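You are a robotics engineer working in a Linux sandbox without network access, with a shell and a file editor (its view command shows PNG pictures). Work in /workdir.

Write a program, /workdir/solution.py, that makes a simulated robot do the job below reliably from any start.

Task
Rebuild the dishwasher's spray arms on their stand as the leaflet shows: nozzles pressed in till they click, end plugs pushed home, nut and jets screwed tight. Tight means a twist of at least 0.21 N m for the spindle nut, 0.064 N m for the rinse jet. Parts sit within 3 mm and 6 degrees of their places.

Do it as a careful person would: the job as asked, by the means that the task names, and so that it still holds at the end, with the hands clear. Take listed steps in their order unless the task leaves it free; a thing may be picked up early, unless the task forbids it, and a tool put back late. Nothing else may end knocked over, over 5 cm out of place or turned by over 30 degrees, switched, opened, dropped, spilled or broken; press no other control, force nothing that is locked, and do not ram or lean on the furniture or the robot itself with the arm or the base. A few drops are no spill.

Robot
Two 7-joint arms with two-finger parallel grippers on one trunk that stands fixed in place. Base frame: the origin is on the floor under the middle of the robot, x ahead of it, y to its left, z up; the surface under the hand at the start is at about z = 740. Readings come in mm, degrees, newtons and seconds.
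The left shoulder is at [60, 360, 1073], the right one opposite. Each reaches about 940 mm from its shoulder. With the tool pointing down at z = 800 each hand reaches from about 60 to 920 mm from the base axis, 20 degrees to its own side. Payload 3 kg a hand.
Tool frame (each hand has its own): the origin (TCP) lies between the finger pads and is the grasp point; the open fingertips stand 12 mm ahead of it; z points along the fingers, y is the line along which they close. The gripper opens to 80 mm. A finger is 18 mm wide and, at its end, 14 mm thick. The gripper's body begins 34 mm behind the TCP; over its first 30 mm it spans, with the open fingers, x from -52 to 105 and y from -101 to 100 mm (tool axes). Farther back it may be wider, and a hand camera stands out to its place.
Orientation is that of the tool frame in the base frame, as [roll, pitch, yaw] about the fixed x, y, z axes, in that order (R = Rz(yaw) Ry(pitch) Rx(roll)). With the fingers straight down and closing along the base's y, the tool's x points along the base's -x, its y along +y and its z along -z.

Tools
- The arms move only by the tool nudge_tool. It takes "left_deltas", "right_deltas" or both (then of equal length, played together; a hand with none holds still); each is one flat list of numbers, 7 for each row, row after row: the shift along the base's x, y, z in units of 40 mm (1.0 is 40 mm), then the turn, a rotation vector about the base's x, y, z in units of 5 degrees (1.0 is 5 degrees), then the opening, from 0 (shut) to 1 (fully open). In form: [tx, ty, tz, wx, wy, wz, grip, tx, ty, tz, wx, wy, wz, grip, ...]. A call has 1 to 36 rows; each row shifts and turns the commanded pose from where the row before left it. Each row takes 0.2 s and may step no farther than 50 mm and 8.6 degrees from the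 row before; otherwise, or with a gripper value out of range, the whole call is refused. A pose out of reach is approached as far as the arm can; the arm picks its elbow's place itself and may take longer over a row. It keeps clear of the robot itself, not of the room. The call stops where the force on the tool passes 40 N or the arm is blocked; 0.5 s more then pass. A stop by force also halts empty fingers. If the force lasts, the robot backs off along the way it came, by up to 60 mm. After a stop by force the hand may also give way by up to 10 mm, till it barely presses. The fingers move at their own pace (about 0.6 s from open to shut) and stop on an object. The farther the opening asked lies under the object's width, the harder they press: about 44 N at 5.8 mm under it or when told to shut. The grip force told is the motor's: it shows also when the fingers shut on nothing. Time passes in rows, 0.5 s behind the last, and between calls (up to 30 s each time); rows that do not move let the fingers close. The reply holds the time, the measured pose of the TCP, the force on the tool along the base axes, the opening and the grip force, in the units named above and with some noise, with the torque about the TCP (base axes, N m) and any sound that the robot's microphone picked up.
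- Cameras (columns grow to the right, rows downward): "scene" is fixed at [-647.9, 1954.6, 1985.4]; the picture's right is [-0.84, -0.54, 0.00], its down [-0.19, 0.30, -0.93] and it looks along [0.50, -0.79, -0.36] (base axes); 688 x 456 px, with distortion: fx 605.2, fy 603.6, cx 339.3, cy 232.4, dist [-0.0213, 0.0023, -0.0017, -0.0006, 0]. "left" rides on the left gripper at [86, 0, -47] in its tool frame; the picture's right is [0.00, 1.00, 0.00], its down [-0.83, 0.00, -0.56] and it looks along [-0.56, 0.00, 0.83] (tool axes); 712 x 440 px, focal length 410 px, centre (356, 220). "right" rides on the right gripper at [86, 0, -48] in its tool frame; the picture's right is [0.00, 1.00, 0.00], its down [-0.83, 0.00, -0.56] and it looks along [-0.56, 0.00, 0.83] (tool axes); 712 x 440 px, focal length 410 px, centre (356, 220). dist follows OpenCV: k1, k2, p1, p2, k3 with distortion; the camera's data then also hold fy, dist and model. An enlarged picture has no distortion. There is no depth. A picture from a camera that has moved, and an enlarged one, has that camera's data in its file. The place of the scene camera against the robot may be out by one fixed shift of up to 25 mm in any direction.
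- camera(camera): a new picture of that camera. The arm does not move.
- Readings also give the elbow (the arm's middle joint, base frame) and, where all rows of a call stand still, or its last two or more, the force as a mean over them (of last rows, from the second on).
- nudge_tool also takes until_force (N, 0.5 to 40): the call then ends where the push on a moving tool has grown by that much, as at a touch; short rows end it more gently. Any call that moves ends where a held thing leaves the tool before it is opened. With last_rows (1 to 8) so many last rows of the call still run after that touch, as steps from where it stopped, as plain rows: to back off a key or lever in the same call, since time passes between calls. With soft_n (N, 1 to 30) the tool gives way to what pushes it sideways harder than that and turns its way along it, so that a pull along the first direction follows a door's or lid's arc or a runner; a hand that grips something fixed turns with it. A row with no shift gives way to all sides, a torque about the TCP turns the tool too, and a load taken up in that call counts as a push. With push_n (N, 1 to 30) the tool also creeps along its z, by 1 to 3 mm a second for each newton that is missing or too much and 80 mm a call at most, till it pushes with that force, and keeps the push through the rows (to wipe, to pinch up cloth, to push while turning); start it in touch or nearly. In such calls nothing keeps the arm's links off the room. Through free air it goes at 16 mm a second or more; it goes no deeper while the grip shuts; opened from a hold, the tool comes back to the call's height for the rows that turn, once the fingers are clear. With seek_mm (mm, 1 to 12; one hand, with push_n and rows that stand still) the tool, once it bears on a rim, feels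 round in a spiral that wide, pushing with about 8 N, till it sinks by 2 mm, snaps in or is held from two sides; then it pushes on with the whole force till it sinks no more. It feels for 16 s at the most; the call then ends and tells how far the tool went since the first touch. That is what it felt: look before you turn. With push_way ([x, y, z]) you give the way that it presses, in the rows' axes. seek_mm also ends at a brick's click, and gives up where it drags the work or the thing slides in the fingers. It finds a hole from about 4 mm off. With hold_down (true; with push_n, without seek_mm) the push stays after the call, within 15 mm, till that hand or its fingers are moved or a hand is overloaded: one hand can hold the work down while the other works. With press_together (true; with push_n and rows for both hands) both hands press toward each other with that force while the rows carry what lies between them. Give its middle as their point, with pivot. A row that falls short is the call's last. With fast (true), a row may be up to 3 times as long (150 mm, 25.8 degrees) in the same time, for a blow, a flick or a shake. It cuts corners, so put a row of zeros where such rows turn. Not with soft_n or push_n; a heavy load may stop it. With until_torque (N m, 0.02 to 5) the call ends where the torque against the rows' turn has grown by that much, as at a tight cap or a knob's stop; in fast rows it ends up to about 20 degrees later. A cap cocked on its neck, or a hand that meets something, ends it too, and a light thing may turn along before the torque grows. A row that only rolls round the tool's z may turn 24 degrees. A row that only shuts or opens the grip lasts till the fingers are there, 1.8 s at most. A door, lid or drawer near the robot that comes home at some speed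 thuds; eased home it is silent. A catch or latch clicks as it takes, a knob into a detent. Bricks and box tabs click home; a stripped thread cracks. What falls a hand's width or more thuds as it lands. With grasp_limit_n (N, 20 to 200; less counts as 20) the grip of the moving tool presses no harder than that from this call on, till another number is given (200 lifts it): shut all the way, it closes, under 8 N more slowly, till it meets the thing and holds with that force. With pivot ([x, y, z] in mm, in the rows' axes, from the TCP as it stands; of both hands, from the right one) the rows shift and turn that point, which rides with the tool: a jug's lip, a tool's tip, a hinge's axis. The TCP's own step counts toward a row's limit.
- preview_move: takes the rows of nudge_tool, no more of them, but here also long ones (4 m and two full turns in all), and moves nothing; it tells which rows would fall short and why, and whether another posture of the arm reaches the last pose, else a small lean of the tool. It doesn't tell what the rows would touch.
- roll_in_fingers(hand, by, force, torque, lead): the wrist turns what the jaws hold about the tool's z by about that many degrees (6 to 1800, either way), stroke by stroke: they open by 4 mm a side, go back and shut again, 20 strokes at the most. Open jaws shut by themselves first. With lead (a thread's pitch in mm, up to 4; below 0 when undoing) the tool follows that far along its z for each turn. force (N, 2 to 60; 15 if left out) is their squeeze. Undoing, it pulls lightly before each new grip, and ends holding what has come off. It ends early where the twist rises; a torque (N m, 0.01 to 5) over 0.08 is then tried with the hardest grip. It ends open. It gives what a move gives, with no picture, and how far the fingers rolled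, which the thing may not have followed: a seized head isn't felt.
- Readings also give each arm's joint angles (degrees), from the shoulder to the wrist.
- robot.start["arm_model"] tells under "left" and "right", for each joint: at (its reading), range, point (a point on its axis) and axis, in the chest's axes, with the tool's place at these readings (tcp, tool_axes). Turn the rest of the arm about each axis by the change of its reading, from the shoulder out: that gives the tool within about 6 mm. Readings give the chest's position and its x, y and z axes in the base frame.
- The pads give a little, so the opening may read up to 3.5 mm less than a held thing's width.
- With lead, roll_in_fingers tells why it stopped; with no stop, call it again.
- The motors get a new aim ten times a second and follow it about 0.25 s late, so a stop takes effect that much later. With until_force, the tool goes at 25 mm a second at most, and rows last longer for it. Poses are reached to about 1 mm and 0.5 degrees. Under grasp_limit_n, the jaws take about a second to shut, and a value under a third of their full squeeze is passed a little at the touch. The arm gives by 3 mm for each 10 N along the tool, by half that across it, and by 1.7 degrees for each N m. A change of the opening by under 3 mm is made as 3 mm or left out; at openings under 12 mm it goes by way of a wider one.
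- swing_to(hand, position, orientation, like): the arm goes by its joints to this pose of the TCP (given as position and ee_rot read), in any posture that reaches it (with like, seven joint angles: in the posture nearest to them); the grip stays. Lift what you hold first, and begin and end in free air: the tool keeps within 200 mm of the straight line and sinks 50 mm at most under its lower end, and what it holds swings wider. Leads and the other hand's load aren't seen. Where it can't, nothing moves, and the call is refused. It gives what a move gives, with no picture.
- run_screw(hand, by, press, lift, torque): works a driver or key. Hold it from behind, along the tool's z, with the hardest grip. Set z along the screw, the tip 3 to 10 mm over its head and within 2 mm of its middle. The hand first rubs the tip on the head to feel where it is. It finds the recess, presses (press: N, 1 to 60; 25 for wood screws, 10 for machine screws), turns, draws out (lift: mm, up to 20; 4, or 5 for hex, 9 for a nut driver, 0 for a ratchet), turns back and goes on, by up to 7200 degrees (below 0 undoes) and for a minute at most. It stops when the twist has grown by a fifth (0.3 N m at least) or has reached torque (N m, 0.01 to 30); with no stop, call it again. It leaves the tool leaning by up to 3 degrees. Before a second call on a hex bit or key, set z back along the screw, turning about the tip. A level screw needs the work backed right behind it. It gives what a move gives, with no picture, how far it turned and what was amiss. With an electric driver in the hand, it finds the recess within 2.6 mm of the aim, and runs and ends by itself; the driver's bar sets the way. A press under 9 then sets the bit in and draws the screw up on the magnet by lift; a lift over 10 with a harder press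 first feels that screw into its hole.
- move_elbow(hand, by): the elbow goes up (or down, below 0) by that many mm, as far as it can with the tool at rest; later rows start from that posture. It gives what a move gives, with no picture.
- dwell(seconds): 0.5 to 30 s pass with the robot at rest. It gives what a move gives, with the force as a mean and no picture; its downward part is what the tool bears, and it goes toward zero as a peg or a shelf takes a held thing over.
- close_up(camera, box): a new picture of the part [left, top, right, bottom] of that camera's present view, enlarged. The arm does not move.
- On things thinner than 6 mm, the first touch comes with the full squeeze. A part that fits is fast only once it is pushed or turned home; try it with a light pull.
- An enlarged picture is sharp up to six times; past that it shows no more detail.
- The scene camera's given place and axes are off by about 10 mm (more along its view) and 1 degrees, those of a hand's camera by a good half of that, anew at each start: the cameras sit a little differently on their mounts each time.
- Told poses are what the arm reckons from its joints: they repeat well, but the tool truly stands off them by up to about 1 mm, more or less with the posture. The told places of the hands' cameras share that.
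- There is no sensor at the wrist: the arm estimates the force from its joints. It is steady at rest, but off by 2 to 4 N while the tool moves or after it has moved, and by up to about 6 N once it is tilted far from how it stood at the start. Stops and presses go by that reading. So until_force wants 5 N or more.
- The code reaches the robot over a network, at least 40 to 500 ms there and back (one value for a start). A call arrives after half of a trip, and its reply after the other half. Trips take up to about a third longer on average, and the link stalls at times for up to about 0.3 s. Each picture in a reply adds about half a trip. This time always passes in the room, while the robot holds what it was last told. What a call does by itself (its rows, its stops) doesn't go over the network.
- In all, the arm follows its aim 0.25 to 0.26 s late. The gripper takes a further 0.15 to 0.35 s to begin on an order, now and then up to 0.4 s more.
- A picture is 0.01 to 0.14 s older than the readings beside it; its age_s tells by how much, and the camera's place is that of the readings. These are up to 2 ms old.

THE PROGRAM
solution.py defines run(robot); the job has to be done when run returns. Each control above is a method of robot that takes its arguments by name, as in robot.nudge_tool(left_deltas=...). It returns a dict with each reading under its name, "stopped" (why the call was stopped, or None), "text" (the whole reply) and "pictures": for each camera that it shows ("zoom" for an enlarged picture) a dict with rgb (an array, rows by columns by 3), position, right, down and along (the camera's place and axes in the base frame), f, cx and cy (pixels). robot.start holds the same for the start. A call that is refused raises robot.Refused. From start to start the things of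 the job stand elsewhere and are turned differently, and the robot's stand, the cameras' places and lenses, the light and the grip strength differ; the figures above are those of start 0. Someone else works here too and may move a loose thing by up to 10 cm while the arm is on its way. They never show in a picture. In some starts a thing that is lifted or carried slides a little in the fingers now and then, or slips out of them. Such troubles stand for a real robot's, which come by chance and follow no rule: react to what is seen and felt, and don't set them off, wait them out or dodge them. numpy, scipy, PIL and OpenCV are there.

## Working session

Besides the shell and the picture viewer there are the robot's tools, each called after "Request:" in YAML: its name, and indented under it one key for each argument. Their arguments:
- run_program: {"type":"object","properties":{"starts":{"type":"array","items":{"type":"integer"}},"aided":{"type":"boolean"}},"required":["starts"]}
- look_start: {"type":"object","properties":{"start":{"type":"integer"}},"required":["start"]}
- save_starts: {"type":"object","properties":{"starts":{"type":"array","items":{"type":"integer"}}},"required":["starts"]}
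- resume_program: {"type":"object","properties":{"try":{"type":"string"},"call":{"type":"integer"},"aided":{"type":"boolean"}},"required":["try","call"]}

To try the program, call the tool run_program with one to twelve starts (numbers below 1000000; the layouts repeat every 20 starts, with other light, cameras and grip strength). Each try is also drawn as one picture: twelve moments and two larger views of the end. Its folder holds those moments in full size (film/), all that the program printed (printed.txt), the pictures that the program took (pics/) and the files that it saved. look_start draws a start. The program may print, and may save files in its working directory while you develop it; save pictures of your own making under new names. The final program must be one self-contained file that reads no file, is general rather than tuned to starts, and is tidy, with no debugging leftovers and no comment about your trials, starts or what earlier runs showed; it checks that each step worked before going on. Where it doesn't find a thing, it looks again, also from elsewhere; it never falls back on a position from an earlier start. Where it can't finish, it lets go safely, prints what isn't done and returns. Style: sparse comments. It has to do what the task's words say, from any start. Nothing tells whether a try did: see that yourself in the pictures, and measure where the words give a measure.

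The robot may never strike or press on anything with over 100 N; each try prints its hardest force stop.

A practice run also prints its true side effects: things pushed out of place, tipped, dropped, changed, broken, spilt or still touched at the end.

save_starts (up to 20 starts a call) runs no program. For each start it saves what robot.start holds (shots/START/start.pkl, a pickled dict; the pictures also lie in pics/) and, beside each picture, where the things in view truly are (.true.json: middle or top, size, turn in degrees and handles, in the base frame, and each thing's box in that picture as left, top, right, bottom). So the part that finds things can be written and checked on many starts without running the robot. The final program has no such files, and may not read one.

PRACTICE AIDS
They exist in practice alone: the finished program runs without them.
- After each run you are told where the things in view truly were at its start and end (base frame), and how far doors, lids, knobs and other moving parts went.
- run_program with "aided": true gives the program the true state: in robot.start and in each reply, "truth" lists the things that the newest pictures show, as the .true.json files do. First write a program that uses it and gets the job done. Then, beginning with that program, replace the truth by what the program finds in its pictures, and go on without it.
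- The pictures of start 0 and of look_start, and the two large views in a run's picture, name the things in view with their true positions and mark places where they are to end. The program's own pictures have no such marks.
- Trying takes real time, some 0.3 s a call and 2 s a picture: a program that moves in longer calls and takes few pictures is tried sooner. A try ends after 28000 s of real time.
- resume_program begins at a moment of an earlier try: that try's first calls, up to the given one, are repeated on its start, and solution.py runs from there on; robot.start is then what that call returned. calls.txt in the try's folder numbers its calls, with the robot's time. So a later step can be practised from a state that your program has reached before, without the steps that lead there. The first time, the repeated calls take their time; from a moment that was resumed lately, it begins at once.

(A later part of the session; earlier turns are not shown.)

```bash
cd /workdir; grep -a "TROUBLE\|UNDONE\|CONTORTED\|REFUSED\|Traceback" runs/041_start*/log.txt | sed 's/runs.041_start//; s/.log.txt//; s/; the commanded.*//' | cut -c1-200; grep -a "force on the tool passed\|40 N" runs/041_start65/log.txt | cut -c1-420
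```

```text
65:[153 301s] TROUBLE the blue nozzle missed its hole
65:[779 1640s] UNDONE []
66:[639 1373s] UNDONE []
67:[136 273s] TROUBLE the left arm did not get through (stopped in row 12 (left hand): the held thing left the tool
67:[225 439s] CONTORTED [-19.9  56.3  57.8 122.9   0.2  12.1 -84.1]
67:[415 746s] TROUBLE the left arm did not get through (stopped in row 10 (left hand): the held thing left the tool
67:[756 1586s] UNDONE []
68:[251 529s] TROUBLE the fingers did not close on the blue nozzle
68:[783 1798s] UNDONE []
69:[753 1624s] UNDONE []
70:[56 132s] TROUBLE the fingers did not close on the bearing bush
70:[756 1603s] UNDONE []
71:[295 654s] TROUBLE the fingers did not close on the red nozzle
71:[772 1898s] UNDONE []
72:[768 1708s] UNDONE []
73:[741 1557s] UNDONE []
74:[674 1363s] UNDONE []
75:[798 1837s] UNDONE []
76:[404 751s] TROUBLE the left arm did not get through (stopped in row 13 (left hand): the held thing left the tool
76:[789 1677s] UNDONE []
[151 299s]   . nudge_tool {'left_deltas': 12, 'until_force': 24} [716.1, -14.8, 807.7] [-180.0, 45.3, 83.0] F[-0.7, 0.9, 3.7] T[-0.04, -0.14, -0.24] w15.8 g29.0 q[-7, 64, 41, 82, 15, 37, -97] head pan, tilt: [-6.0, 47.2] stops so far: 1, the hardest at 40 N stopped in row 12 (left hand): the force on the tool passed its limit at 40 N (the readings are from after the stop); the commanded pose is now the measured one
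[153 301s]   . nudge_tool {'left_deltas': 2} [716.3, -14.1, 821.2] [179.9, 45.3, 83.1] F[1.1, 0.3, -0.5] T[-0.19, -0.08, -0.34] w15.8 g29.3 q[-8, 63, 41, 83, 15, 37, -96] head pan, tilt: [-6.0, 47.2] stops so far: 1, the hardest at 40 N
[154 302s]   . nudge_tool {'left_deltas': 2} [716.2, -14.2, 821.6] [179.9, 45.3, 83.1] F[1.3, 0.3, -0.2] T[-0.2, -0.07, -0.36] w15.8 g28.8 q[-8, 63, 42, 83, 15, 37, -96] head pan, tilt: [-6.0, 47.2] stops so far: 1, the hardest at 40 N
[155 306s]   . nudge_tool {'left_deltas': 20} [715.8, -14.5, 979.4] [-180.0, 45.3, 83.1] F[1.8, 0.8, -0.6] T[-0.11, 0.14, -0.21] w15.8 g28.7 q[-12, 48, 46, 86, 17, 46, -88] head pan, tilt: [-6.0, 47.2] stops so far: 1, the hardest at 40 N
[156 312s]   . nudge_tool {'left_deltas': 24} [517.4, -32.7, 785.4] [180.0, -45.1, 60.6] F[0.8, -0.3, 0.0] T[0.09, 0.14, 0.15] w15.8 g28.8 q[38, 47, 16, 97, -57, 73, -33] head pan, tilt: [-6.0, 47.2] stops so far: 1, the hardest at 40 N
[157 313s]   . nudge_tool {'left_deltas': 3} [527.8, -14.0, 764.8] [179.9, -45.1, 60.6] F[0.6, -0.5, -0.8] T[0.16, -0.05, 0.21] w15.8 g29.4 q[36, 48, 15, 98, -58, 70, -32] head pan, tilt: [-6.0, 47.2] stops so far: 1, the hardest at 40 N
[158 316s]   . nudge_tool {'left_deltas': 15, 'until_force': 5} [527.5, -14.1, 755.0] [180.0, -45.1, 60.6] F[1.3, 0.6, 0.4] T[-0.01, -0.03, 0.39] w15.8 g28.9 q[37, 49, 15, 97, -59, 70, -32] head pan, tilt: [-6.0, 47.2] stops so far: 1, the hardest at 40 N stopped in row 11 (left hand): the force on the tool changed by as much as was asked; the commanded pose now lies on the row's line, as far along as the tool got
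[159 317s]   . nudge_tool {'left_deltas': 3} [527.6, -14.1, 755.0] [179.9, -45.1, 60.6] F[1.2, 0.5, 0.3] T[0.0, -0.05, 0.39] w15.7 g28.4 q[37, 49, 15, 97, -59, 70, -32] head pan, tilt: [-6.0, 47.2] stops so far: 1, the hardest at 40 N
[160 318s]   . nudge_tool {'left_deltas': 2} [527.6, -14.0, 755.0] [179.9, -45.1, 60.6] F[1.2, 0.7, 0.4] T[-0.03, -0.03, 0.38] w22.7 g0.1 q[37, 49, 15, 97, -59, 70, -32] head pan, tilt: [-6.0, 47.2] stops so far: 1, the hardest at 40 N
[161 320s]   . nudge_tool {'left_deltas': 4} [527.6, -13.8, 780.6] [179.9, -45.1, 60.6] F[0.0, 0.0, -1.4] T[0.16, 0.02, -0.23] w22.7 g0.1 q[36, 46, 15, 99, -58, 71, -33] head pan, tilt: [-6.0, 47.2] stops so far: 1, the hardest at 40 N
[162 325s]   . nudge_tool {'left_deltas': 25} [527.3, -13.7, 980.2] [179.9, -45.1, 60.6] F[0.9, 0.6, -0.5] T[-0.05, 0.06, -0.02] w22.7 g0.1 q[34, 25, 19, 102, -49, 82, -47] head pan, tilt: [-6.0, 47.2] stops so far: 1, the hardest at 40 N
[165 332s]   . nudge_tool {'left_deltas': 8} [517.3, -32.9, 799.6] [179.9, -45.1, 60.6] F[0.0, -1.2, 0.7] T[0.12, -0.07, 0.17] w46.8 g0.1 q[38, 45, 16, 98, -56, 73, -34] head pan, tilt: [-6.0, 47.2] stops so far: 1, the hardest at 40 N
[168 334s]   . nudge_tool {'left_deltas': 4} [525.7, -18.0, 778.6] [179.9, -45.1, 60.1] F[1.3, -1.9, 1.5] T[0.07, -0.01, 0.36] w30.7 g0.1 q[37, 46, 15, 99, -57, 70, -33] head pan, tilt: [-6.0, 47.2] stops so far: 1, the hardest at 40 N
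[169 336s]   . nudge_tool {'left_deltas': 7, 'until_force': 9} [525.8, -17.9, 755.2] [179.9, -45.1, 60.1] F[0.5, -0.6, 2.4] T[-0.02, 0.06, 0.29] w30.8 g0.1 q[38, 49, 14, 97, -58, 69, -32] head pan, tilt: [-6.0, 47.2] stops so far: 1, the hardest at 40 N
[170 337s]   . nudge_tool {'left_deltas': 3} [525.7, -17.8, 755.2] [179.9, -45.1, 59.6] F[0.9, -0.6, 1.5] T[-0.01, 0.06, 0.23] w30.7 g0.0 q[38, 49, 14, 98, -58, 69, -32] head pan, tilt: [-6.0, 47.2] stops so far: 1, the hardest at 40 N
[171 338s]   . nudge_tool {'left_deltas': 3} [525.8, -17.9, 755.2] [-180.0, -45.2, 59.5] F[0.4, 0.0, 4.4] T[0.01, 0.08, 0.22] w30.9 g0.0 q[38, 49, 14, 97, -58, 69, -32] head pan, tilt: [-6.0, 47.2] stops so far: 1, the hardest at 40 N
[172 340s]   . nudge_tool {'left_deltas': 3} [525.9, -18.0, 755.3] [-179.8, -44.5, 59.9] F[-0.2, 0.0, 4.8] T[-0.09, 0.02, 0.22] w30.6 g0.1 q[37, 49, 14, 97, -58, 69, -32] head pan, tilt: [-6.0, 47.2] stops so far: 1, the hardest at 40 N
[173 341s]   . nudge_tool {'left_deltas': 3} [525.5, -18.2, 755.2] [179.8, -45.2, 59.6] F[1.3, -0.2, 6.6] T[0.03, 0.1, 0.21] w30.6 g0.0 q[38, 49, 14, 97, -59, 69, -32] head pan, tilt: [-6.0, 47.2] stops so far: 1, the hardest at 40 N
[174 342s]   . nudge_tool {'left_deltas': 2} [524.2, -18.7, 755.1] [179.9, -45.2, 59.6] F[-1.9, -0.2, 6.8] T[0.12, 0.06, 0.08] w15.4 g28.5 q[38, 49, 14, 97, -58, 69, -32] head pan, tilt: [-6.0, 47.2] stops so far: 1, the hardest at 40 N
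[175 344s]   . nudge_tool {'left_deltas': 3} [524.6, -17.5, 764.3] [179.9, -45.2, 59.6] F[0.3, 0.3, -0.2] T[0.06, -0.19, -0.01] w15.4 g29.4 q[38, 48, 14, 98, -58, 69, -33] head pan, tilt: [-6.0, 47.2] stops so far: 1, the hardest at 40 N
[176 349s]   . nudge_tool {'left_deltas': 21} [721.0, 30.0, 901.3] [-179.7, 45.0, 83.5] F[0.8, -0.3, 0.8] T[0.03, -0.2, -0.22] w15.4 g29.4 q[-18, 56, 49, 89, 9, 42, -90] head pan, tilt: [-6.0, 47.2] stops so far: 1, the hardest at 40 N
[178 351s]   . nudge_tool {'left_deltas': 4} [721.0, 29.9, 901.3] [-179.7, 45.0, 83.5] F[0.8, -0.2, 0.7] T[0.03, -0.2, -0.22] w15.4 g28.8 q[-18, 56, 49, 89, 9, 42, -90] head pan, tilt: [-6.0, 47.2] stops so far: 1, the hardest at 40 N
[182 354s]   . nudge_tool {'left_deltas': 6} [717.0, -7.6, 830.2] [179.7, 45.0, 83.0] F[1.1, 0.3, -0.1] T[-0.06, 0.12, -0.04] w15.4 g29.3 q[-12, 64, 46, 84, 7, 36, -91] head pan, tilt: [-6.0, 47.2] stops so far: 1, the hardest at 40 N
[183 355s]   . nudge_tool {'left_deltas': 5} [717.1, -8.4, 818.6] [179.7, 45.0, 83.0] F[1.5, 0.1, 0.8] T[0.11, 0.09, -0.07] w15.4 g28.5 q[-12, 66, 46, 84, 7, 36, -92] head pan, tilt: [-6.0, 47.2] stops so far: 1, the hardest at 40 N
[184 356s]   . nudge_tool {'left_deltas': 3} [716.3, -7.1, 817.7] [-179.6, 45.0, 83.5] F[1.9, -0.4, 0.6] T[0.16, 0.02, -0.18] w15.4 g28.4 q[-12, 66, 46, 84, 7, 36, -92] head pan, tilt: [-6.0, 47.2] stops so far: 1, the hardest at 40 N
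[185 358s]   . nudge_tool {'left_deltas': 3} [717.3, -7.3, 818.7] [179.7, 45.0, 83.0] F[1.6, -0.2, 0.0] T[0.01, -0.01, -0.36] w15.4 g28.3 q[-12, 66, 46, 84, 7, 36, -92] head pan, tilt: [-6.0, 47.2] stops so far: 1, the hardest at 40 N
[186 359s]   . nudge_tool {'left_deltas': 3} [717.0, -7.3, 817.5] [179.7, 45.0, 83.0] F[1.5, -0.2, 0.3] T[0.05, 0.0, -0.32] w15.4 g29.0 q[-12, 66, 46, 84, 7, 36, -92] head pan, tilt: [-6.0, 47.2] stops so far: 1, the hardest at 40 N
[187 361s]   . nudge_tool {'left_deltas': 7, 'until_force': 8} [716.8, -7.8, 814.3] [179.7, 45.0, 83.0] F[0.9, -0.9, 2.0] T[0.01, -0.02, -0.3] w15.3 g28.7 q[-12, 66, 46, 84, 6, 36, -92] head pan, tilt: [-6.0, 47.2] stops so far: 1, the hardest at 40 N stopped in row 7 (left hand): the force on the tool changed by as much as was asked; the commanded pose now lies on the row's line, as far along as the tool got
[188 364s]   . nudge_tool {'left_deltas': 11, 'until_force': 24} [717.3, -8.1, 807.6] [179.6, 45.2, 82.9] F[-4.5, 2.6, 20.5] T[0.02, 0.1, -0.21] w15.3 g28.8 q[-11, 67, 46, 83, 6, 36, -93] head pan, tilt: [-6.0, 47.2] heard: snap stops so far: 1, the hardest at 40 N
[189 365s]   . nudge_tool {'left_deltas': 2} [717.2, -8.0, 807.8] [179.7, 45.1, 83.0] F[1.4, -2.4, 4.9] T[0.02, -0.02, -0.19] w15.3 g29.1 q[-11, 67, 46, 83, 6, 36, -92] head pan, tilt: [-6.0, 47.2] stops so far: 1, the hardest at 40 N
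[190 367s]   . nudge_tool {'left_deltas': 2} [717.2, -8.0, 807.7] [179.7, 45.0, 83.0] F[1.9, -0.4, 1.2] T[0.07, -0.01, -0.18] w22.3 g0.1 q[-11, 67, 46, 83, 6, 36, -92] head pan, tilt: [-6.0, 47.2] stops so far: 1, the hardest at 40 N
[191 368s]   . nudge_tool {'left_deltas': 4} [717.4, -7.9, 832.1] [179.7, 45.0, 83.0] F[1.7, 1.1, 0.1] T[-0.28, -0.14, -0.49] w22.3 g0.0 q[-12, 64, 47, 84, 7, 37, -91] head pan, tilt: [-6.0, 47.2] stops so far: 1, the hardest at 40 N
[196 379s]   . nudge_tool {'left_deltas': 23} [651.4, 172.7, 820.1] [-179.6, 0.2, 89.8] F[1.0, 0.2, 0.7] T[-0.05, -0.14, -0.09] w47.3 g0.1 q[-2, 35, 20, 110, -18, 38, -61] head pan, tilt: [-6.0, 47.2] stops so far: 1, the hardest at 40 N
[199 381s]   . nudge_tool {'left_deltas': 4} [651.1, 171.5, 799.4] [-179.7, -0.3, 89.7] F[1.1, -0.9, 0.7] T[0.12, -0.09, -0.06] w31.4 g0.1 q[-1, 38, 19, 110, -20, 36, -60] head pan, tilt: [-6.0, 47.2] stops so far: 1, the hardest at 40 N
[200 383s]   . nudge_tool {'left_deltas': 3} [649.6, 170.8, 799.2] [179.9, 0.3, 90.2] F[1.1, -0.8, 0.5] T[0.09, -0.1, -0.05] w31.4 g0.1 q[-1, 38, 19, 110, -20, 35, -59] head pan, tilt: [-6.0, 47.2] stops so far: 1, the hardest at 40 N
[201 384s]   . nudge_tool {'left_deltas': 3} [649.9, 171.7, 799.5] [179.8, -0.2, 90.3] F[1.5, -1.2, 0.3] T[0.08, -0.1, -0.02] w31.4 g0.0 q[-1, 38, 18, 110, -20, 35, -59] head pan, tilt: [-6.0, 47.2] stops so far: 1, the hardest at 40 N
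[202 385s]   . nudge_tool {'left_deltas': 3} [650.5, 170.6, 798.5] [-179.8, 0.0, 89.8] F[0.9, -1.2, 0.6] T[0.01, -0.06, 0.06] w31.4 g0.0 q[-1, 38, 19, 110, -20, 35, -60] head pan, tilt: [-6.0, 47.2] stops so far: 1, the hardest at 40 N
[203 387s]   . nudge_tool {'left_deltas': 6, 'until_force': 9} [649.9, 171.7, 775.2] [-179.8, 0.0, 89.8] F[1.2, -0.7, 1.6] T[0.08, -0.17, 0.25] w31.4 g0.0 q[0, 41, 18, 109, -21, 33, -59] head pan, tilt: [-6.0, 47.2] stops so far: 1, the hardest at 40 N
[204 388s]   . nudge_tool {'left_deltas': 3} [650.0, 171.7, 775.4] [-179.8, 0.1, 89.8] F[1.4, -0.8, 1.7] T[0.08, -0.16, 0.23] w31.4 g0.0 q[0, 41, 18, 109, -21, 33, -59] head pan, tilt: [-6.0, 47.2] stops so far: 1, the hardest at 40 N
[205 389s]   . nudge_tool {'left_deltas': 3} [649.9, 170.8, 774.3] [-179.8, 0.0, 90.3] F[1.5, -0.2, 1.5] T[-0.02, 0.0, 0.28] w31.4 g0.0 q[0, 41, 18, 109, -21, 33, -58] head pan, tilt: [-6.0, 47.2] stops so far: 1, the hardest at 40 N
[206 390s]   . nudge_tool {'left_deltas': 3} [650.8, 171.3, 775.7] [179.7, 0.1, 89.8] F[1.6, -0.4, 0.7] T[-0.01, 0.01, 0.11] w31.4 g0.0 q[0, 40, 18, 110, -21, 33, -59] head pan, tilt: [-6.0, 47.2] stops so far: 1, the hardest at 40 N
[207 392s]   . nudge_tool {'left_deltas': 3} [649.8, 171.3, 775.7] [-179.8, 0.1, 90.3] F[1.5, -0.6, 0.6] T[0.13, 0.05, 0.08] w31.4 g0.0 q[0, 40, 18, 109, -21, 33, -58] head pan, tilt: [-6.0, 47.2] stops so far: 1, the hardest at 40 N
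[208 393s]   . nudge_tool {'left_deltas': 2} [649.8, 171.3, 775.7] [-179.8, 0.1, 90.3] F[1.5, -0.7, 0.7] T[0.14, 0.05, 0.08] w15.9 g28.3 q[0, 40, 18, 109, -21, 33, -58] head pan, tilt: [-6.0, 47.2] stops so far: 1, the hardest at 40 N
[209 394s]   . nudge_tool {'left_deltas': 3} [649.9, 171.3, 787.5] [-179.9, 0.1, 90.3] F[1.1, 0.1, -0.9] T[0.0, -0.1, -0.19] w15.9 g29.0 q[0, 39, 18, 110, -20, 34, -59] head pan, tilt: [-6.0, 47.2] stops so far: 1, the hardest at 40 N
[210 398s]   . nudge_tool {'left_deltas': 14} [703.5, -45.9, 884.2] [-180.0, -0.4, 68.0] F[0.7, 0.4, -0.4] T[0.05, 0.02, -0.1] w15.9 g29.0 q[17, 54, 24, 68, -22, 63, -70] head pan, tilt: [-6.0, 47.2] stops so far: 1, the hardest at 40 N
[212 400s]   . nudge_tool {'left_deltas': 4} [703.3, -45.5, 843.4] [179.8, 0.0, 68.0] F[1.3, -0.4, 1.0] T[0.05, 0.03, -0.01] w15.9 g29.0 q[17, 57, 24, 68, -23, 59, -70] head pan, tilt: [-6.0, 47.2] stops so far: 1, the hardest at 40 N
[216 403s]   . nudge_tool {'left_deltas': 4} [703.9, -45.4, 829.7] [179.8, 0.0, 68.5] F[1.1, 0.3, 1.2] T[-0.07, -0.08, 0.18] w15.9 g29.2 q[17, 58, 23, 68, -23, 58, -69] head pan, tilt: [-6.0, 47.2] stops so far: 1, the hardest at 40 N
[217 404s]   . nudge_tool {'left_deltas': 4} [703.7, -45.4, 818.6] [179.8, 0.1, 68.5] F[0.9, -0.1, 1.6] T[-0.04, -0.14, 0.1] w15.9 g28.6 q[17, 60, 23, 67, -24, 57, -69] head pan, tilt: [-6.0, 47.2] stops so far: 1, the hardest at 40 N
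[218 405s]   . nudge_tool {'left_deltas': 3} [703.9, -46.5, 818.5] [-179.6, -0.3, 68.5] F[0.4, 0.1, 1.1] T[-0.03, -0.11, -0.03] w15.9 g28.2 q[18, 60, 23, 66, -23, 59, -69] head pan, tilt: [-6.0, 47.2] stops so far: 1, the hardest at 40 N
[219 406s]   . nudge_tool {'left_deltas': 3} [703.9, -45.5, 817.7] [179.8, 0.1, 68.5] F[0.4, -0.4, 0.9] T[0.03, -0.15, -0.03] w15.9 g29.6 q[17, 60, 23, 67, -24, 57, -69] head pan, tilt: [-6.0, 47.2] stops so far: 1, the hardest at 40 N
[220 408s]   . nudge_tool {'left_deltas': 3} [703.9, -45.5, 818.9] [179.8, 0.1, 68.5] F[0.4, 0.0, 0.6] T[-0.05, -0.1, -0.09] w15.9 g28.6 q[17, 60, 23, 67, -23, 57, -69] head pan, tilt: [-6.0, 47.2] stops so far: 1, the hardest at 40 N
[221 410s]   . nudge_tool {'left_deltas': 8, 'until_force': 8} [704.0, -46.2, 813.5] [179.9, 0.0, 68.5] F[-1.6, 1.0, 2.5] T[-0.06, 0.04, -0.01] w15.8 g29.6 q[18, 60, 23, 66, -23, 57, -69] head pan, tilt: [-6.0, 47.2] stops so far: 1, the hardest at 40 N stopped in row 8 (left hand): the force on the tool changed by as much as was asked; the commanded pose now lies on the row's line, as far along as the tool got
[222 413s]   . nudge_tool {'left_deltas': 10, 'until_force': 24} [704.0, -46.5, 806.9] [179.7, 0.1, 68.5] F[-4.2, -0.1, 13.0] T[0.01, 0.14, 0.12] w15.8 g28.8 q[18, 61, 22, 66, -24, 57, -69] head pan, tilt: [-6.0, 47.2] heard: snap stops so far: 1, the hardest at 40 N
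[223 414s]   . nudge_tool {'left_deltas': 2} [703.8, -46.3, 807.1] [179.7, 0.0, 68.0] F[0.1, -1.3, 0.9] T[-0.06, 0.05, 0.12] w15.8 g29.1 q[18, 61, 23, 67, -24, 56, -69] head pan, tilt: [-6.0, 47.2] stops so far: 1, the hardest at 40 N
[224 415s]   . nudge_tool {'left_deltas': 2} [703.8, -46.3, 807.1] [179.7, 0.0, 68.0] F[0.5, -0.5, 0.4] T[-0.07, 0.05, 0.11] w22.8 g0.1 q[18, 61, 23, 67, -24, 56, -69] head pan, tilt: [-6.0, 47.2] stops so far: 1, the hardest at 40 N
[225 416s]   . nudge_tool {'left_deltas': 4} [703.8, -46.0, 832.3] [179.7, 0.0, 68.0] F[0.7, 0.4, -1.7] T[-0.12, 0.11, -0.03] w22.8 g0.0 q[17, 58, 23, 68, -23, 58, -70] head pan, tilt: [-6.0, 47.2] stops so far: 1, the hardest at 40 N
< truncated lines 78-390 >
...[-179.8, 0.3, 157.6] F[-1.8, -0.7, 1.0] T[0.13, -0.06, 0.04] w45.0 g0.0 q[-10, 40, 6, 108, -7, 32, 23] head pan, tilt: [-6.0, 47.2] stops so far: 1, the hardest at 40 N
[678 1203s]   . nudge_tool {'right_deltas': 3} [685.1, -405.1, 773.7] [-179.8, 0.3, 157.6] F[-1.8, -0.3, 1.1] T[0.08, -0.13, 0.02] w45.0 g0.0 q[-10, 40, 6, 108, -7, 32, 23] head pan, tilt: [-6.0, 47.2] stops so far: 1, the hardest at 40 N
[679 1204s]   . nudge_tool {'right_deltas': 3} [685.5, -404.4, 774.7] [179.8, -0.3, 157.1] F[-1.7, -0.3, 0.3] T[0.08, -0.1, -0.06] w45.0 g0.1 q[-10, 40, 6, 108, -7, 33, 23] head pan, tilt: [-6.0, 47.2] stops so far: 1, the hardest at 40 N
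[680 1206s]   . nudge_tool {'right_deltas': 2} [685.5, -404.4, 774.6] [179.8, -0.3, 157.1] F[-1.7, -0.4, 0.3] T[0.08, -0.09, -0.05] w30.6 g29.2 q[-10, 40, 6, 108, -7, 33, 23] head pan, tilt: [-6.0, 47.2] stops so far: 1, the hardest at 40 N
[681 1207s]   . nudge_tool {'right_deltas': 3} [685.9, -404.3, 787.0] [179.8, -0.3, 157.1] F[-1.5, -0.2, -0.3] T[0.03, -0.15, -0.25] w30.6 g28.8 q[-10, 38, 6, 108, -6, 34, 23] head pan, tilt: [-6.0, 47.2] stops so far: 1, the hardest at 40 N
[682 1211s]   . nudge_tool {'right_deltas': 14} [685.6, -92.5, 889.4] [-180.0, 0.1, 158.4] F[-1.8, -2.0, 0.0] T[0.24, -0.17, -0.09] w30.6 g29.1 q[12, 36, 13, 96, -10, 50, 51] head pan, tilt: [-6.0, 47.2] stops so far: 1, the hardest at 40 N
[684 1212s]   . nudge_tool {'right_deltas': 4} [685.6, -92.7, 889.4] [-179.9, 0.1, 158.4] F[-1.8, -1.9, -0.1] T[0.23, -0.17, -0.09] w30.6 g29.3 q[12, 36, 13, 96, -10, 50, 51] head pan, tilt: [-6.0, 47.2] stops so far: 1, the hardest at 40 N
[688 1215s]   . nudge_tool {'right_deltas': 4} [685.6, -92.2, 876.7] [-179.9, 0.1, 158.4] F[-1.0, -1.4, 0.5] T[0.08, -0.09, -0.03] w30.6 g29.2 q[12, 37, 12, 96, -10, 48, 51] head pan, tilt: [-6.0, 47.2] stops so far: 1, the hardest at 40 N
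[689 1217s]   . nudge_tool {'right_deltas': 5} [685.5, -92.3, 865.0] [-179.9, 0.1, 158.4] F[-0.6, -1.4, 1.0] T[0.01, -0.11, 0.0] w30.6 g30.0 q[13, 38, 12, 96, -10, 47, 51] head pan, tilt: [-6.0, 47.2] stops so far: 1, the hardest at 40 N
[690 1218s]   . nudge_tool {'right_deltas': 3} [685.5, -92.5, 864.9] [179.6, -0.1, 158.4] F[-0.3, -1.0, 0.8] T[-0.02, -0.06, -0.04] w30.6 g28.9 q[12, 38, 12, 96, -10, 47, 50] head pan, tilt: [-6.0, 47.2] stops so far: 1, the hardest at 40 N
[691 1219s]   . nudge_tool {'right_deltas': 3} [685.4, -91.8, 864.4] [-179.9, 0.1, 158.4] F[-0.3, -1.0, 0.8] T[0.08, -0.05, -0.03] w30.6 g28.5 q[13, 38, 12, 96, -10, 47, 51] head pan, tilt: [-6.0, 47.2] stops so far: 1, the hardest at 40 N
[692 1220s]   . nudge_tool {'right_deltas': 3} [685.4, -91.9, 864.5] [-179.9, 0.1, 158.4] F[-0.5, -1.2, 0.8] T[0.09, -0.08, -0.03] w30.6 g28.9 q[13, 38, 12, 96, -10, 47, 51] head pan, tilt: [-6.0, 47.2] stops so far: 1, the hardest at 40 N
[693 1223s]   . nudge_tool {'right_deltas': 17, 'until_force': 6} [686.3, -92.6, 859.5] [-180.0, 0.1, 158.2] F[-0.2, -1.4, 0.7] T[0.16, -0.02, -0.05] w30.1 g29.0 q[13, 38, 12, 96, -10, 47, 51] head pan, tilt: [-6.0, 47.2] stops so far: 1, the hardest at 40 N stopped in row 10 (right hand): the force on the tool changed by as much as was asked; the commanded pose now lies on the row's line, as far along as the tool go
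[694 1286s]   . roll_in_fingers {'hand': 'right', 'by': 1800, 'force': 15, 'torque': 0.27, 'lead': 1.5} [685.4, -92.7, 856.2] [179.6, -0.2, 77.6] F[-1.8, -0.4, 1.1] T[0.06, -0.21, 0.01] w46.4 g0.1 q[36, 39, -14, 96, 12, 46, 118] head pan, tilt: [-6.0, 47.2] stops so far: 1, the hardest at 40 N fingers rolled: 980.0 strokes: 6
[697 1350s]   . roll_in_fingers {'hand': 'right', 'by': 1592.7094855463092, 'force': 15, 'torque': 0.27, 'lead': 1.5} [685.5, -92.0, 853.1] [179.8, 0.3, 77.0] F[-1.1, 0.1, 0.6] T[0.03, 0.06, -0.01] w45.4 g0.1 q[37, 40, -16, 96, 14, 46, 118] head pan, tilt: [-6.0, 47.2] stops so far: 1, the hardest at 40 N fingers rolled: 900.0 strokes: 6
[700 1388s]   . roll_in_fingers {'hand': 'right', 'by': 792.2253436453666, 'force': 15, 'torque': 0.27, 'lead': 1.5} [685.2, -92.5, 852.4] [-179.9, -0.2, 171.3] F[-1.3, -1.3, 2.0] T[0.16, -0.13, -0.19] w45.9 g0.1 q[22, 38, 1, 96, -1, 46, 33] head pan, tilt: [-6.0, 47.2] stops so far: 1, the hardest at 40 N fingers rolled: 300.0 strokes: 4 stopped: the twist at the wrist rose to the torque asked for
[703 1390s]   . nudge_tool {'right_deltas': 4} [685.1, -92.3, 877.3] [-179.9, -0.2, 171.3] F[-1.1, -0.8, 1.2] T[0.03, -0.27, -0.23] w45.9 g0.1 q[22, 36, 2, 96, -1, 48, 33] head pan, tilt: [-6.0, 47.2] stops so far: 1, the hardest at 40 N
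[708 1397s]   . nudge_tool {'right_deltas': 15} [772.5, -357.3, 820.3] [-179.9, 0.2, 173.2] F[-1.2, 0.2, 1.5] T[-0.03, -0.07, -0.13] w45.9 g0.0 q[2, 47, -2, 86, 1, 47, 6] head pan, tilt: [-6.0, 47.2] stops so far: 1, the hardest at 40 N
[711 1400s]   . nudge_tool {'right_deltas': 4} [773.7, -357.2, 799.1] [-179.9, -0.1, 170.5] F[-0.7, -0.3, 1.1] T[0.01, 0.0, 0.1] w28.9 g0.1 q[2, 50, -2, 85, 2, 46, 9] head pan, tilt: [-6.0, 47.2] stops so far: 1, the hardest at 40 N
[712 1401s]   . nudge_tool {'right_deltas': 3} [773.7, -358.0, 799.2] [-179.9, -0.1, 170.5] F[-0.8, -0.1, 1.3] T[0.03, 0.0, 0.08] w28.9 g0.0 q[2, 50, -2, 85, 2, 46, 9] head pan, tilt: [-6.0, 47.2] stops so far: 1, the hardest at 40 N
[713 1403s]   . nudge_tool {'right_deltas': 6, 'until_force': 9} [773.4, -358.2, 774.9] [-179.9, -0.2, 170.5] F[-0.5, 0.0, 1.6] T[-0.05, -0.03, 0.11] w28.9 g0.0 q[2, 52, -2, 84, 2, 44, 9] head pan, tilt: [-6.0, 47.2] stops so far: 1, the hardest at 40 N
[714 1404s]   . nudge_tool {'right_deltas': 3} [773.6, -358.2, 775.2] [-179.9, -0.1, 170.5] F[-0.6, -0.1, 1.4] T[-0.05, -0.05, 0.12] w28.9 g0.1 q[2, 52, -2, 84, 2, 44, 9] head pan, tilt: [-6.0, 47.2] stops so far: 1, the hardest at 40 N
[715 1405s]   . nudge_tool {'right_deltas': 2} [773.5, -358.2, 775.1] [-179.9, -0.1, 170.5] F[-0.6, -0.1, 1.5] T[-0.05, -0.05, 0.12] w13.9 g29.4 q[2, 52, -2, 84, 2, 44, 9] head pan, tilt: [-6.0, 47.2] stops so far: 1, the hardest at 40 N
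[716 1406s]   . nudge_tool {'right_deltas': 3} [773.7, -358.0, 787.3] [-179.9, -0.1, 170.5] F[-0.2, -1.2, 0.7] T[0.02, -0.06, -0.15] w13.9 g29.6 q[2, 51, -2, 84, 2, 45, 9] head pan, tilt: [-6.0, 47.2] stops so far: 1, the hardest at 40 N
[717 1410s]   . nudge_tool {'right_deltas': 14} [771.5, -126.3, 882.7] [179.9, 0.4, -172.0] F[-0.8, -1.6, 1.2] T[-0.01, -0.15, 0.08] w13.9 g28.9 q[16, 48, 3, 74, -3, 58, 12] head pan, tilt: [-6.0, 47.2] stops so far: 1, the hardest at 40 N
[719 1412s]   . nudge_tool {'right_deltas': 4} [771.4, -126.3, 873.6] [179.9, 0.4, -172.0] F[-1.7, -1.1, 1.7] T[0.09, -0.21, 0.15] w13.9 g29.3 q[16, 49, 3, 74, -3, 57, 12] head pan, tilt: [-6.0, 47.2] stops so far: 1, the hardest at 40 N
[723 1414s]   . nudge_tool {'right_deltas': 4} [772.1, -126.9, 859.5] [179.8, -0.1, -172.0] F[-1.2, -1.4, 1.3] T[0.13, -0.03, 0.16] w13.9 g28.9 q[16, 50, 3, 73, -3, 56, 11] head pan, tilt: [-6.0, 47.2] stops so far: 1, the hardest at 40 N
[724 1416s]   . nudge_tool {'right_deltas': 4} [772.2, -126.8, 847.7] [-179.8, -0.2, -172.0] F[-0.9, -1.5, 1.5] T[0.06, -0.04, 0.03] w13.9 g29.0 q[16, 52, 3, 73, -3, 56, 12] head pan, tilt: [-6.0, 47.2] stops so far: 1, the hardest at 40 N
[725 1417s]   . nudge_tool {'right_deltas': 3} [772.3, -126.0, 848.2] [180.0, 0.2, -171.6] F[-0.8, -1.1, 1.8] T[0.04, -0.17, -0.01] w13.9 g28.7 q[16, 51, 3, 73, -3, 55, 11] head pan, tilt: [-6.0, 47.2] stops so far: 1, the hardest at 40 N
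[726 1418s]   . nudge_tool {'right_deltas': 3} [771.2, -125.8, 848.1] [180.0, 0.2, -172.1] F[-1.1, -1.1, 1.5] T[0.11, -0.16, -0.04] w13.9 g29.1 q[16, 51, 3, 74, -3, 55, 12] head pan, tilt: [-6.0, 47.2] stops so far: 1, the hardest at 40 N
[727 1420s]   . nudge_tool {'right_deltas': 3} [772.3, -126.0, 848.9] [179.9, -0.1, -171.8] F[-0.4, -0.9, 1.6] T[-0.01, -0.1, -0.09] w13.9 g29.5 q[16, 52, 3, 73, -3, 56, 11] head pan, tilt: [-6.0, 47.2] stops so far: 1, the hardest at 40 N
[728 1422s]   . nudge_tool {'right_deltas': 13, 'until_force': 6} [772.2, -126.3, 842.2] [179.9, -0.1, -171.8] F[-1.0, -1.0, 1.8] T[0.01, -0.15, -0.06] w13.9 g29.3 q[16, 52, 3, 73, -3, 55, 11] head pan, tilt: [-6.0, 47.2] stops so far: 1, the hardest at 40 N stopped in row 8 (right hand): the force on the tool changed by as much as was asked; the commanded pose now lies on the row's line, as far along as the tool got
[729 1483s]   . roll_in_fingers {'hand': 'right', 'by': 1393.416324611183, 'force': 15, 'torque': 0.11, 'lead': 1.0} [771.4, -126.4, 838.8] [179.7, -0.5, 87.4] F[-0.6, -0.3, 1.3] T[-0.01, -0.12, -0.01] w24.2 g0.0 q[28, 53, -14, 74, 15, 55, 104] head pan, tilt: [-6.0, 47.2] stops so far: 1, the hardest at 40 N fingers rolled: 1000.0 strokes: 7
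[732 1506s]   . roll_in_fingers {'hand': 'right', 'by': 400.2765056902108, 'force': 15, 'torque': 0.11, 'lead': 1.0} [771.1, -126.8, 838.8] [179.4, 0.5, -172.9] F[-1.3, -0.7, 1.5] T[0.08, -0.15, 0.11] w24.2 g0.3 q[16, 52, 3, 74, -2, 54, 12] head pan, tilt: [-6.0, 47.2] stops so far: 1, the hardest at 40 N fingers rolled: 64.0 strokes: 3 stopped: the twist at the wrist rose to the torque asked for
[735 1508s]   . nudge_tool {'right_deltas': 4} [771.0, -127.1, 863.8] [179.4, 0.5, -172.9] F[-1.1, -0.8, 0.9] T[0.06, -0.18, -0.22] w24.2 g0.1 q[16, 49, 3, 75, -2, 55, 12] head pan, tilt: [-6.0, 47.2] stops so far: 1, the hardest at 40 N
[740 1514s]   . nudge_tool {'right_deltas': 15} [763.9, -417.4, 819.8] [179.8, 0.1, 170.5] F[-1.4, -1.8, 0.6] T[0.12, -0.11, -0.1] w45.2 g0.0 q[-2, 46, -3, 88, 3, 46, 3] head pan, tilt: [-6.0, 47.2] stops so far: 1, the hardest at 40 N
[743 1516s]   . nudge_tool {'right_deltas': 4} [764.0, -417.5, 799.6] [179.8, 0.1, 170.5] F[-0.4, -0.9, 1.0] T[-0.07, -0.05, 0.03] w29.1 g0.1 q[-3, 48, -2, 88, 3, 44, 3] head pan, tilt: [-6.0, 47.2] stops so far: 1, the hardest at 40 N
[744 1518s]   . nudge_tool {'right_deltas': 7, 'until_force': 9} [764.3, -417.3, 775.1] [179.8, 0.1, 170.5] F[-0.4, -1.2, 2.5] T[0.09, 0.11, -0.1] w29.1 g0.1 q[-3, 51, -2, 86, 3, 43, 3] head pan, tilt: [-6.0, 47.2] stops so far: 1, the hardest at 40 N
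[745 1520s]   . nudge_tool {'right_deltas': 3} [764.1, -417.3, 774.6] [179.8, 0.1, 170.5] F[-0.5, -1.1, 2.3] T[0.09, 0.1, -0.09] w29.1 g0.1 q[-3, 51, -2, 86, 3, 42, 3] head pan, tilt: [-6.0, 47.2] stops so far: 1, the hardest at 40 N
[746 1521s]   . nudge_tool {'right_deltas': 3} [764.0, -417.4, 775.6] [-179.6, -0.4, 171.0] F[0.0, -1.2, 2.2] T[0.09, 0.0, -0.1] w29.1 g0.0 q[-2, 51, -3, 86, 2, 43, 3] head pan, tilt: [-6.0, 47.2] stops so far: 1, the hardest at 40 N
[747 1522s]   . nudge_tool {'right_deltas': 3} [764.1, -417.3, 774.7] [179.8, 0.1, 171.0] F[-0.7, -1.1, 1.9] T[0.05, -0.1, -0.02] w29.1 g0.1 q[-3, 51, -2, 86, 3, 42, 3] head pan, tilt: [-6.0, 47.2] stops so far: 1, the hardest at 40 N
[748 1523s]   . nudge_tool {'right_deltas': 3} [764.0, -417.4, 775.7] [179.8, 0.1, 170.5] F[-0.3, -0.9, 1.7] T[0.04, -0.05, -0.13] w29.1 g0.0 q[-3, 51, -2, 86, 3, 43, 3] head pan, tilt: [-6.0, 47.2] stops so far: 1, the hardest at 40 N
[749 1524s]   . nudge_tool {'right_deltas': 2} [764.0, -417.3, 775.6] [-179.7, 0.2, 170.5] F[-0.4, -1.1, 1.7] T[0.05, 0.0, -0.07] w13.9 g29.1 q[-2, 51, -3, 86, 3, 43, 4] head pan, tilt: [-6.0, 47.2] stops so far: 1, the hardest at 40 N
[750 1526s]   . nudge_tool {'right_deltas': 3} [764.2, -417.3, 787.4] [-179.7, 0.1, 170.5] F[-0.7, -0.7, 1.6] T[0.02, -0.09, -0.23] w13.9 g29.2 q[-2, 50, -3, 87, 3, 43, 4] head pan, tilt: [-6.0, 47.2] stops so far: 1, the hardest at 40 N
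[751 1530s]   . nudge_tool {'right_deltas': 18} [602.6, -57.4, 883.6] [-179.8, 0.0, -172.1] F[-0.6, -0.4, 1.2] T[0.09, -0.05, -0.09] w13.9 g28.5 q[23, 26, 6, 111, -4, 42, 24] head pan, tilt: [-6.0, 47.2] stops so far: 1, the hardest at 40 N
[753 1532s]   . nudge_tool {'right_deltas': 4} [601.5, -57.3, 873.6] [-179.8, 0.0, -172.1] F[-1.2, -0.4, 2.2] T[0.04, -0.18, -0.1] w13.9 g28.8 q[23, 27, 6, 112, -5, 41, 24] head pan, tilt: [-6.0, 47.2] stops so far: 1, the hardest at 40 N
[757 1534s]   . nudge_tool {'right_deltas': 4} [600.4, -57.5, 860.5] [179.9, 0.0, -172.4] F[-1.0, -0.2, 1.7] T[-0.03, -0.08, -0.19] w13.9 g28.8 q[23, 29, 6, 112, -4, 40, 25] head pan, tilt: [-6.0, 47.2] stops so far: 1, the hardest at 40 N
[758 1536s]   . nudge_tool {'right_deltas': 5} [600.7, -57.5, 848.2] [179.9, 0.0, -172.4] F[-1.2, -0.4, 1.1] T[0.11, -0.06, 0.05] w13.9 g28.9 q[23, 30, 6, 112, -5, 38, 25] head pan, tilt: [-6.0, 47.2] stops so far: 1, the hardest at 40 N
[759 1538s]   . nudge_tool {'right_deltas': 12, 'until_force': 6} [601.1, -57.5, 842.7] [-180.0, 0.0, -172.4] F[-2.0, -0.6, 1.9] T[0.03, -0.13, 0.05] w13.9 g29.4 q[24, 31, 6, 112, -5, 38, 25] head pan, tilt: [-6.0, 47.2] stops so far: 1, the hardest at 40 N stopped in row 7 (right hand): the force on the tool changed by as much as was asked; the commanded pose now lies on the row's line, as far along as the tool got
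[760 1598s]   . roll_in_fingers {'hand': 'right', 'by': 1456.725521946908, 'force': 15, 'torque': 0.11, 'lead': 1.0} [600.9, -57.8, 839.8] [179.8, 0.1, 76.9] F[0.0, -1.5, 1.4] T[0.13, 0.07, -0.09] w24.2 g0.1 q[53, 34, -24, 111, 21, 39, 119] head pan, tilt: [-6.0, 47.2] stops so far: 1, the hardest at 40 N fingers rolled: 1010.0 strokes: 7
[763 1621s]   . roll_in_fingers {'hand': 'right', 'by': 412.59903726994526, 'force': 15, 'torque': 0.11, 'lead': 1.0} [601.2, -57.9, 839.8] [180.0, -0.2, -174.8] F[-0.6, -1.0, 1.1] T[0.01, -0.01, -0.1] w23.3 g0.1 q[31, 31, -2, 112, 2, 38, 22] head pan, tilt: [-6.0, 47.2] stops so far: 1, the hardest at 40 N fingers rolled: 63.0 strokes: 3 stopped: the twist at the wrist rose to the torque asked for
[766 1623s]   . nudge_tool {'right_deltas': 4} [601.0, -58.0, 864.7] [180.0, -0.2, -174.8] F[-0.8, -0.8, 0.9] T[0.08, -0.11, -0.11] w23.3 g0.1 q[31, 28, -2, 112, 2, 40, 23] head pan, tilt: [-6.0, 47.2] stops so far: 1, the hardest at 40 N
[769 1627s]   . nudge_tool {'right_deltas': 10} [710.0, 70.2, 898.0] [-179.9, 5.1, 157.9] F[-0.8, -0.8, 1.5] T[0.06, -0.04, -0.05] w79.8 g0.0 q[39, 53, -8, 64, 2, 61, 56] head pan, tilt: [-6.0, 47.2] stops so far: 1, the hardest at 40 N
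[773 1631s]   . nudge_tool {'right_deltas': 12} [612.0, -233.5, 902.3] [179.9, -5.1, 158.6] F[-0.7, -1.0, 1.0] T[0.11, 0.03, -0.11] w79.8 g0.0 q[21, 18, -9, 120, 8, 46, 28] head pan, tilt: [-6.0, 47.2] stops so far: 1, the hardest at 40 N
[777 1634s]   . nudge_tool {'right_deltas': 2} [612.0, -233.5, 902.4] [179.9, -5.1, 158.7] F[-0.7, -1.0, 1.1] T[0.11, 0.02, -0.11] w79.8 g0.1 q[21, 18, -9, 120, 8, 46, 28] head pan, tilt: [-6.0, 47.2] stops so far: 1, the hardest at 40 N
[778 1636s]   . nudge_tool {'right_deltas': 10} [611.6, -233.7, 980.7] [179.9, -5.1, 158.7] F[-0.1, -0.4, 0.9] T[0.05, -0.1, -0.21] w79.8 g0.0 q[21, 11, -9, 118, 6, 56, 30] head pan, tilt: [-6.0, 47.2] stops so far: 1, the hardest at 40 N
[779 1640s]   . nudge_tool {'right_deltas': 16} [330.1, -699.4, 1099.6] [179.9, 0.0, 150.2] F[-0.7, -1.0, 1.1] T[0.22, 0.01, -0.13] w79.8 g0.1 q[-5, -28, -41, 136, -20, 68, -5] head pan, tilt: [-6.0, 47.2] stops so far: 1, the hardest at 40 N
```

```bash
cd /workdir; wc -l src/*.py; cat dev/build.sh; cat dev/m1.py; ls dev; ls runs | tail -5
```

```text
   250 src/a_geom.py
   185 src/b_parts.py
   319 src/c_fit.py
   225 src/d_arm.py
   146 src/e_site.py
   265 src/f_plan.py
   196 src/g_crew.py
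   667 src/h_job.py
  2253 total
#!/bin/bash
# build.sh main.py : src + hooks + main
cd /workdir; (for f in src/*.py; do cat $f; echo; echo; done; cat dev/hooks.py; cat $1) > solution.py; python3 -m py_compile solution.py
def run(robot):
    job = begin(robot)
    try:
        if not RESUME: job.survey(); dump(job, 'survey')
        for seats in job.steps: job.do_step(seats)
        job.check_plugs(); job.return_stand()
    except Exception:
        log(traceback.format_exc())
    dump(job, 'end')
    job.withdraw()
    log('UNDONE', [seat.kind.name for seats in job.steps for seat in seats if not seat.done])
base0.py
build.sh
creep.py
dry.py
ev
hooks.py
insp.py
leaf.py
lg
lib.py
loads.py
loadtest.py
m1.py
m2.py
m3.py
m4.py
m5.py
m_survey.py
mont.py
mounts006.pkl
mv.py
nz.py
off.py
pl.py
res.py
res4.sh
rock.py
site0.pkl
site10.pkl
site13.pkl
site14.pkl
site16.pkl
site2.pkl
site3.pkl
site5.pkl
site7.pkl
site8.pkl
slides.py
smoke.py
sub.py
t1.py
t10.py
t11.py
t12.py
t2.py
t3.py
t4.py
t5.py
t5b.py
t6.py
t7.py
t8.py
t9.py
vw.py
041_start72
041_start73
041_start74
041_start75
041_start76
```

```bash
cd /workdir; grep -n "log(\|ps(\|view\.n\b\|DRAW\|truth(\|dump(" src/*.py | cut -c1-190
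```

```text
src/b_parts.py:128:def rough_grips(shape, slants, tilt=90):
src/b_parts.py:162:NOZZLE_GRIPS = [Grip('y', 17, (0, 0, 5.5), (0, 5.5)), Grip('z', 21.2, (0, 0, 3.6), (2.5, 2.5)), *rough_grips(NOZZLE, (22.5, 45, 67.5))]
src/b_parts.py:174:              [Grip('y', 36, (0, 0, 7), (7.5, 5.5)), Grip('x', 18, (0, 0, 7), (16, 5.5)), *rough_grips(PLUG, (-45, 45, 90), 96.5)],
src/b_parts.py:178:                   *rough_grips(COUPLING, (90,)), *rough_grips(COUPLING, (90,), 59)]),
src/b_parts.py:183:             [Grip('y', 31.4, (0, 0, 10), (0, 5.7)), *rough_grips(NUT, (90,))], lays=[(ON_SIDE, ON_SIDE)]),
src/b_parts.py:185:             [Grip('x', 14.7, (0, 0, 5.5), (4, 5.5)), Grip('y', 17, (0, 0, 5.5), (0, 5.5)), *rough_grips(JET, (45, 90))], stem=6))
src/c_fit.py:12:    r, g, b = cv2.split(np.log(rgb.astype(np.float32) + 8))
src/c_fit.py:65:        self.tone = cv2.GaussianBlur(np.log(self.rgb.astype(np.float32) + 25), (0, 0), 0.9)
src/d_arm.py:182:            log('REFUSED swing')
src/e_site.py:141:                log('found', kind.name, ps(pose), round(merit, 2))
src/f_plan.py:64:    def grasps(self, kind):
src/f_plan.py:66:            self.sets[kind] = Grasps(kind)
src/f_plan.py:105:        g = self.grasps(kind)
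src/f_plan.py:127:        g, plans = self.grasps(thing.kind), []
src/f_plan.py:137:        g = self.grasps(thing.kind)
src/f_plan.py:200:        g, spots, as_it_is = self.grasps(kind), self.spots(clear, thing, 4), kind.resting(thing.pose.R)
src/g_crew.py:109:                log('mount', arm.side, MOUNT.gap(mount), ps(pose), scatter)
src/g_crew.py:138:        if len(found) > 1: log('   rock', end_on, [(round(f[0].R[2, 2], 2), f[1] and round(f[1], 2)) for f in found])
src/g_crew.py:139:        log('sight', views[0].n, thing.name, thing.pose.gap(pose), merit and round(merit, 2))
src/g_crew.py:140:        DRAW.append((views[0].n, thing.name, pose.p, pose.R))
src/h_job.py:40:            log('plan', thing.name, plan.arm.side, round(plan.cost, 1), 'final' if plan.seat else 'RELAY', thing.pose.p, np.round(yaw_and_pitch((plan.start @ plan.grasp).R)),
src/h_job.py:43:                log('CONTORTED', plan.arm.joints)
src/h_job.py:96:        log('grip', thing.name, arm.width, plan.width, tool.gap(arm.pose))
src/h_job.py:117:            log('   hyp', held.gap(tool.inv() @ pose), round(merit, 2))
src/h_job.py:128:        log('load', view.n, thing.name, held.gap(view.tool.inv() @ seen), round(merit, 2), arm.width)
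src/h_job.py:129:        DRAW.append((view.n, thing.name, seen.p, seen.R))
src/h_job.py:144:        log('laid', tool.gap(arm.pose), arm.force)
src/h_job.py:245:        log('mouth', close.n, bearer.name, pose(mouth) - seat.mouth, round(merit, 2))
src/h_job.py:246:        DRAW.append((close.n, bearer.name, pose.p, pose.R))
src/h_job.py:257:        log('entered', view.n, seat.pose.gap(pose), round(merit, 2))
src/h_job.py:258:        DRAW.append((view.n, 'blue nozzle', pose.p, pose.R))
src/h_job.py:273:            log('advance', to, force, touched, round(short(), 1), arm.force, arm.clicked)
src/h_job.py:342:            log('over', tool(seat.lead + 3).gap(arm.pose), arm.force)
src/h_job.py:365:        truth(thing.name.split()[-1], 'stand', 'wash arm')
src/h_job.py:377:            log('rolled', twist, before, short); truth(thing.name.split()[-1], 'stand', 'rinse arm', 'wash arm')
src/h_job.py:408:            log('   hyp', home.gap(pose), round(merit, 2))
src/h_job.py:424:        log('inspect', view.n, thing.name, home.gap(pose), round(seat.short(pose), 1), round(merit, 2))
src/h_job.py:425:        DRAW.append((view.n, thing.name, pose.p, pose.R))
src/h_job.py:468:                log('poke', arm.pose.p - seat.pose.p, arm.force, arm.clicked)
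src/h_job.py:516:                DRAW.append((close.n, thing.name, pose.p, pose.R))
src/h_job.py:519:            log('centre', shift, spin); truth('stand', 'wash arm')
src/h_job.py:535:        log('slid', shift, arm.pose.p - start.p, arm.force); truth('stand', 'wash arm')
src/h_job.py:621:                dump(self, 'step')
src/h_job.py:623:                log('TROUBLE', trouble)
```

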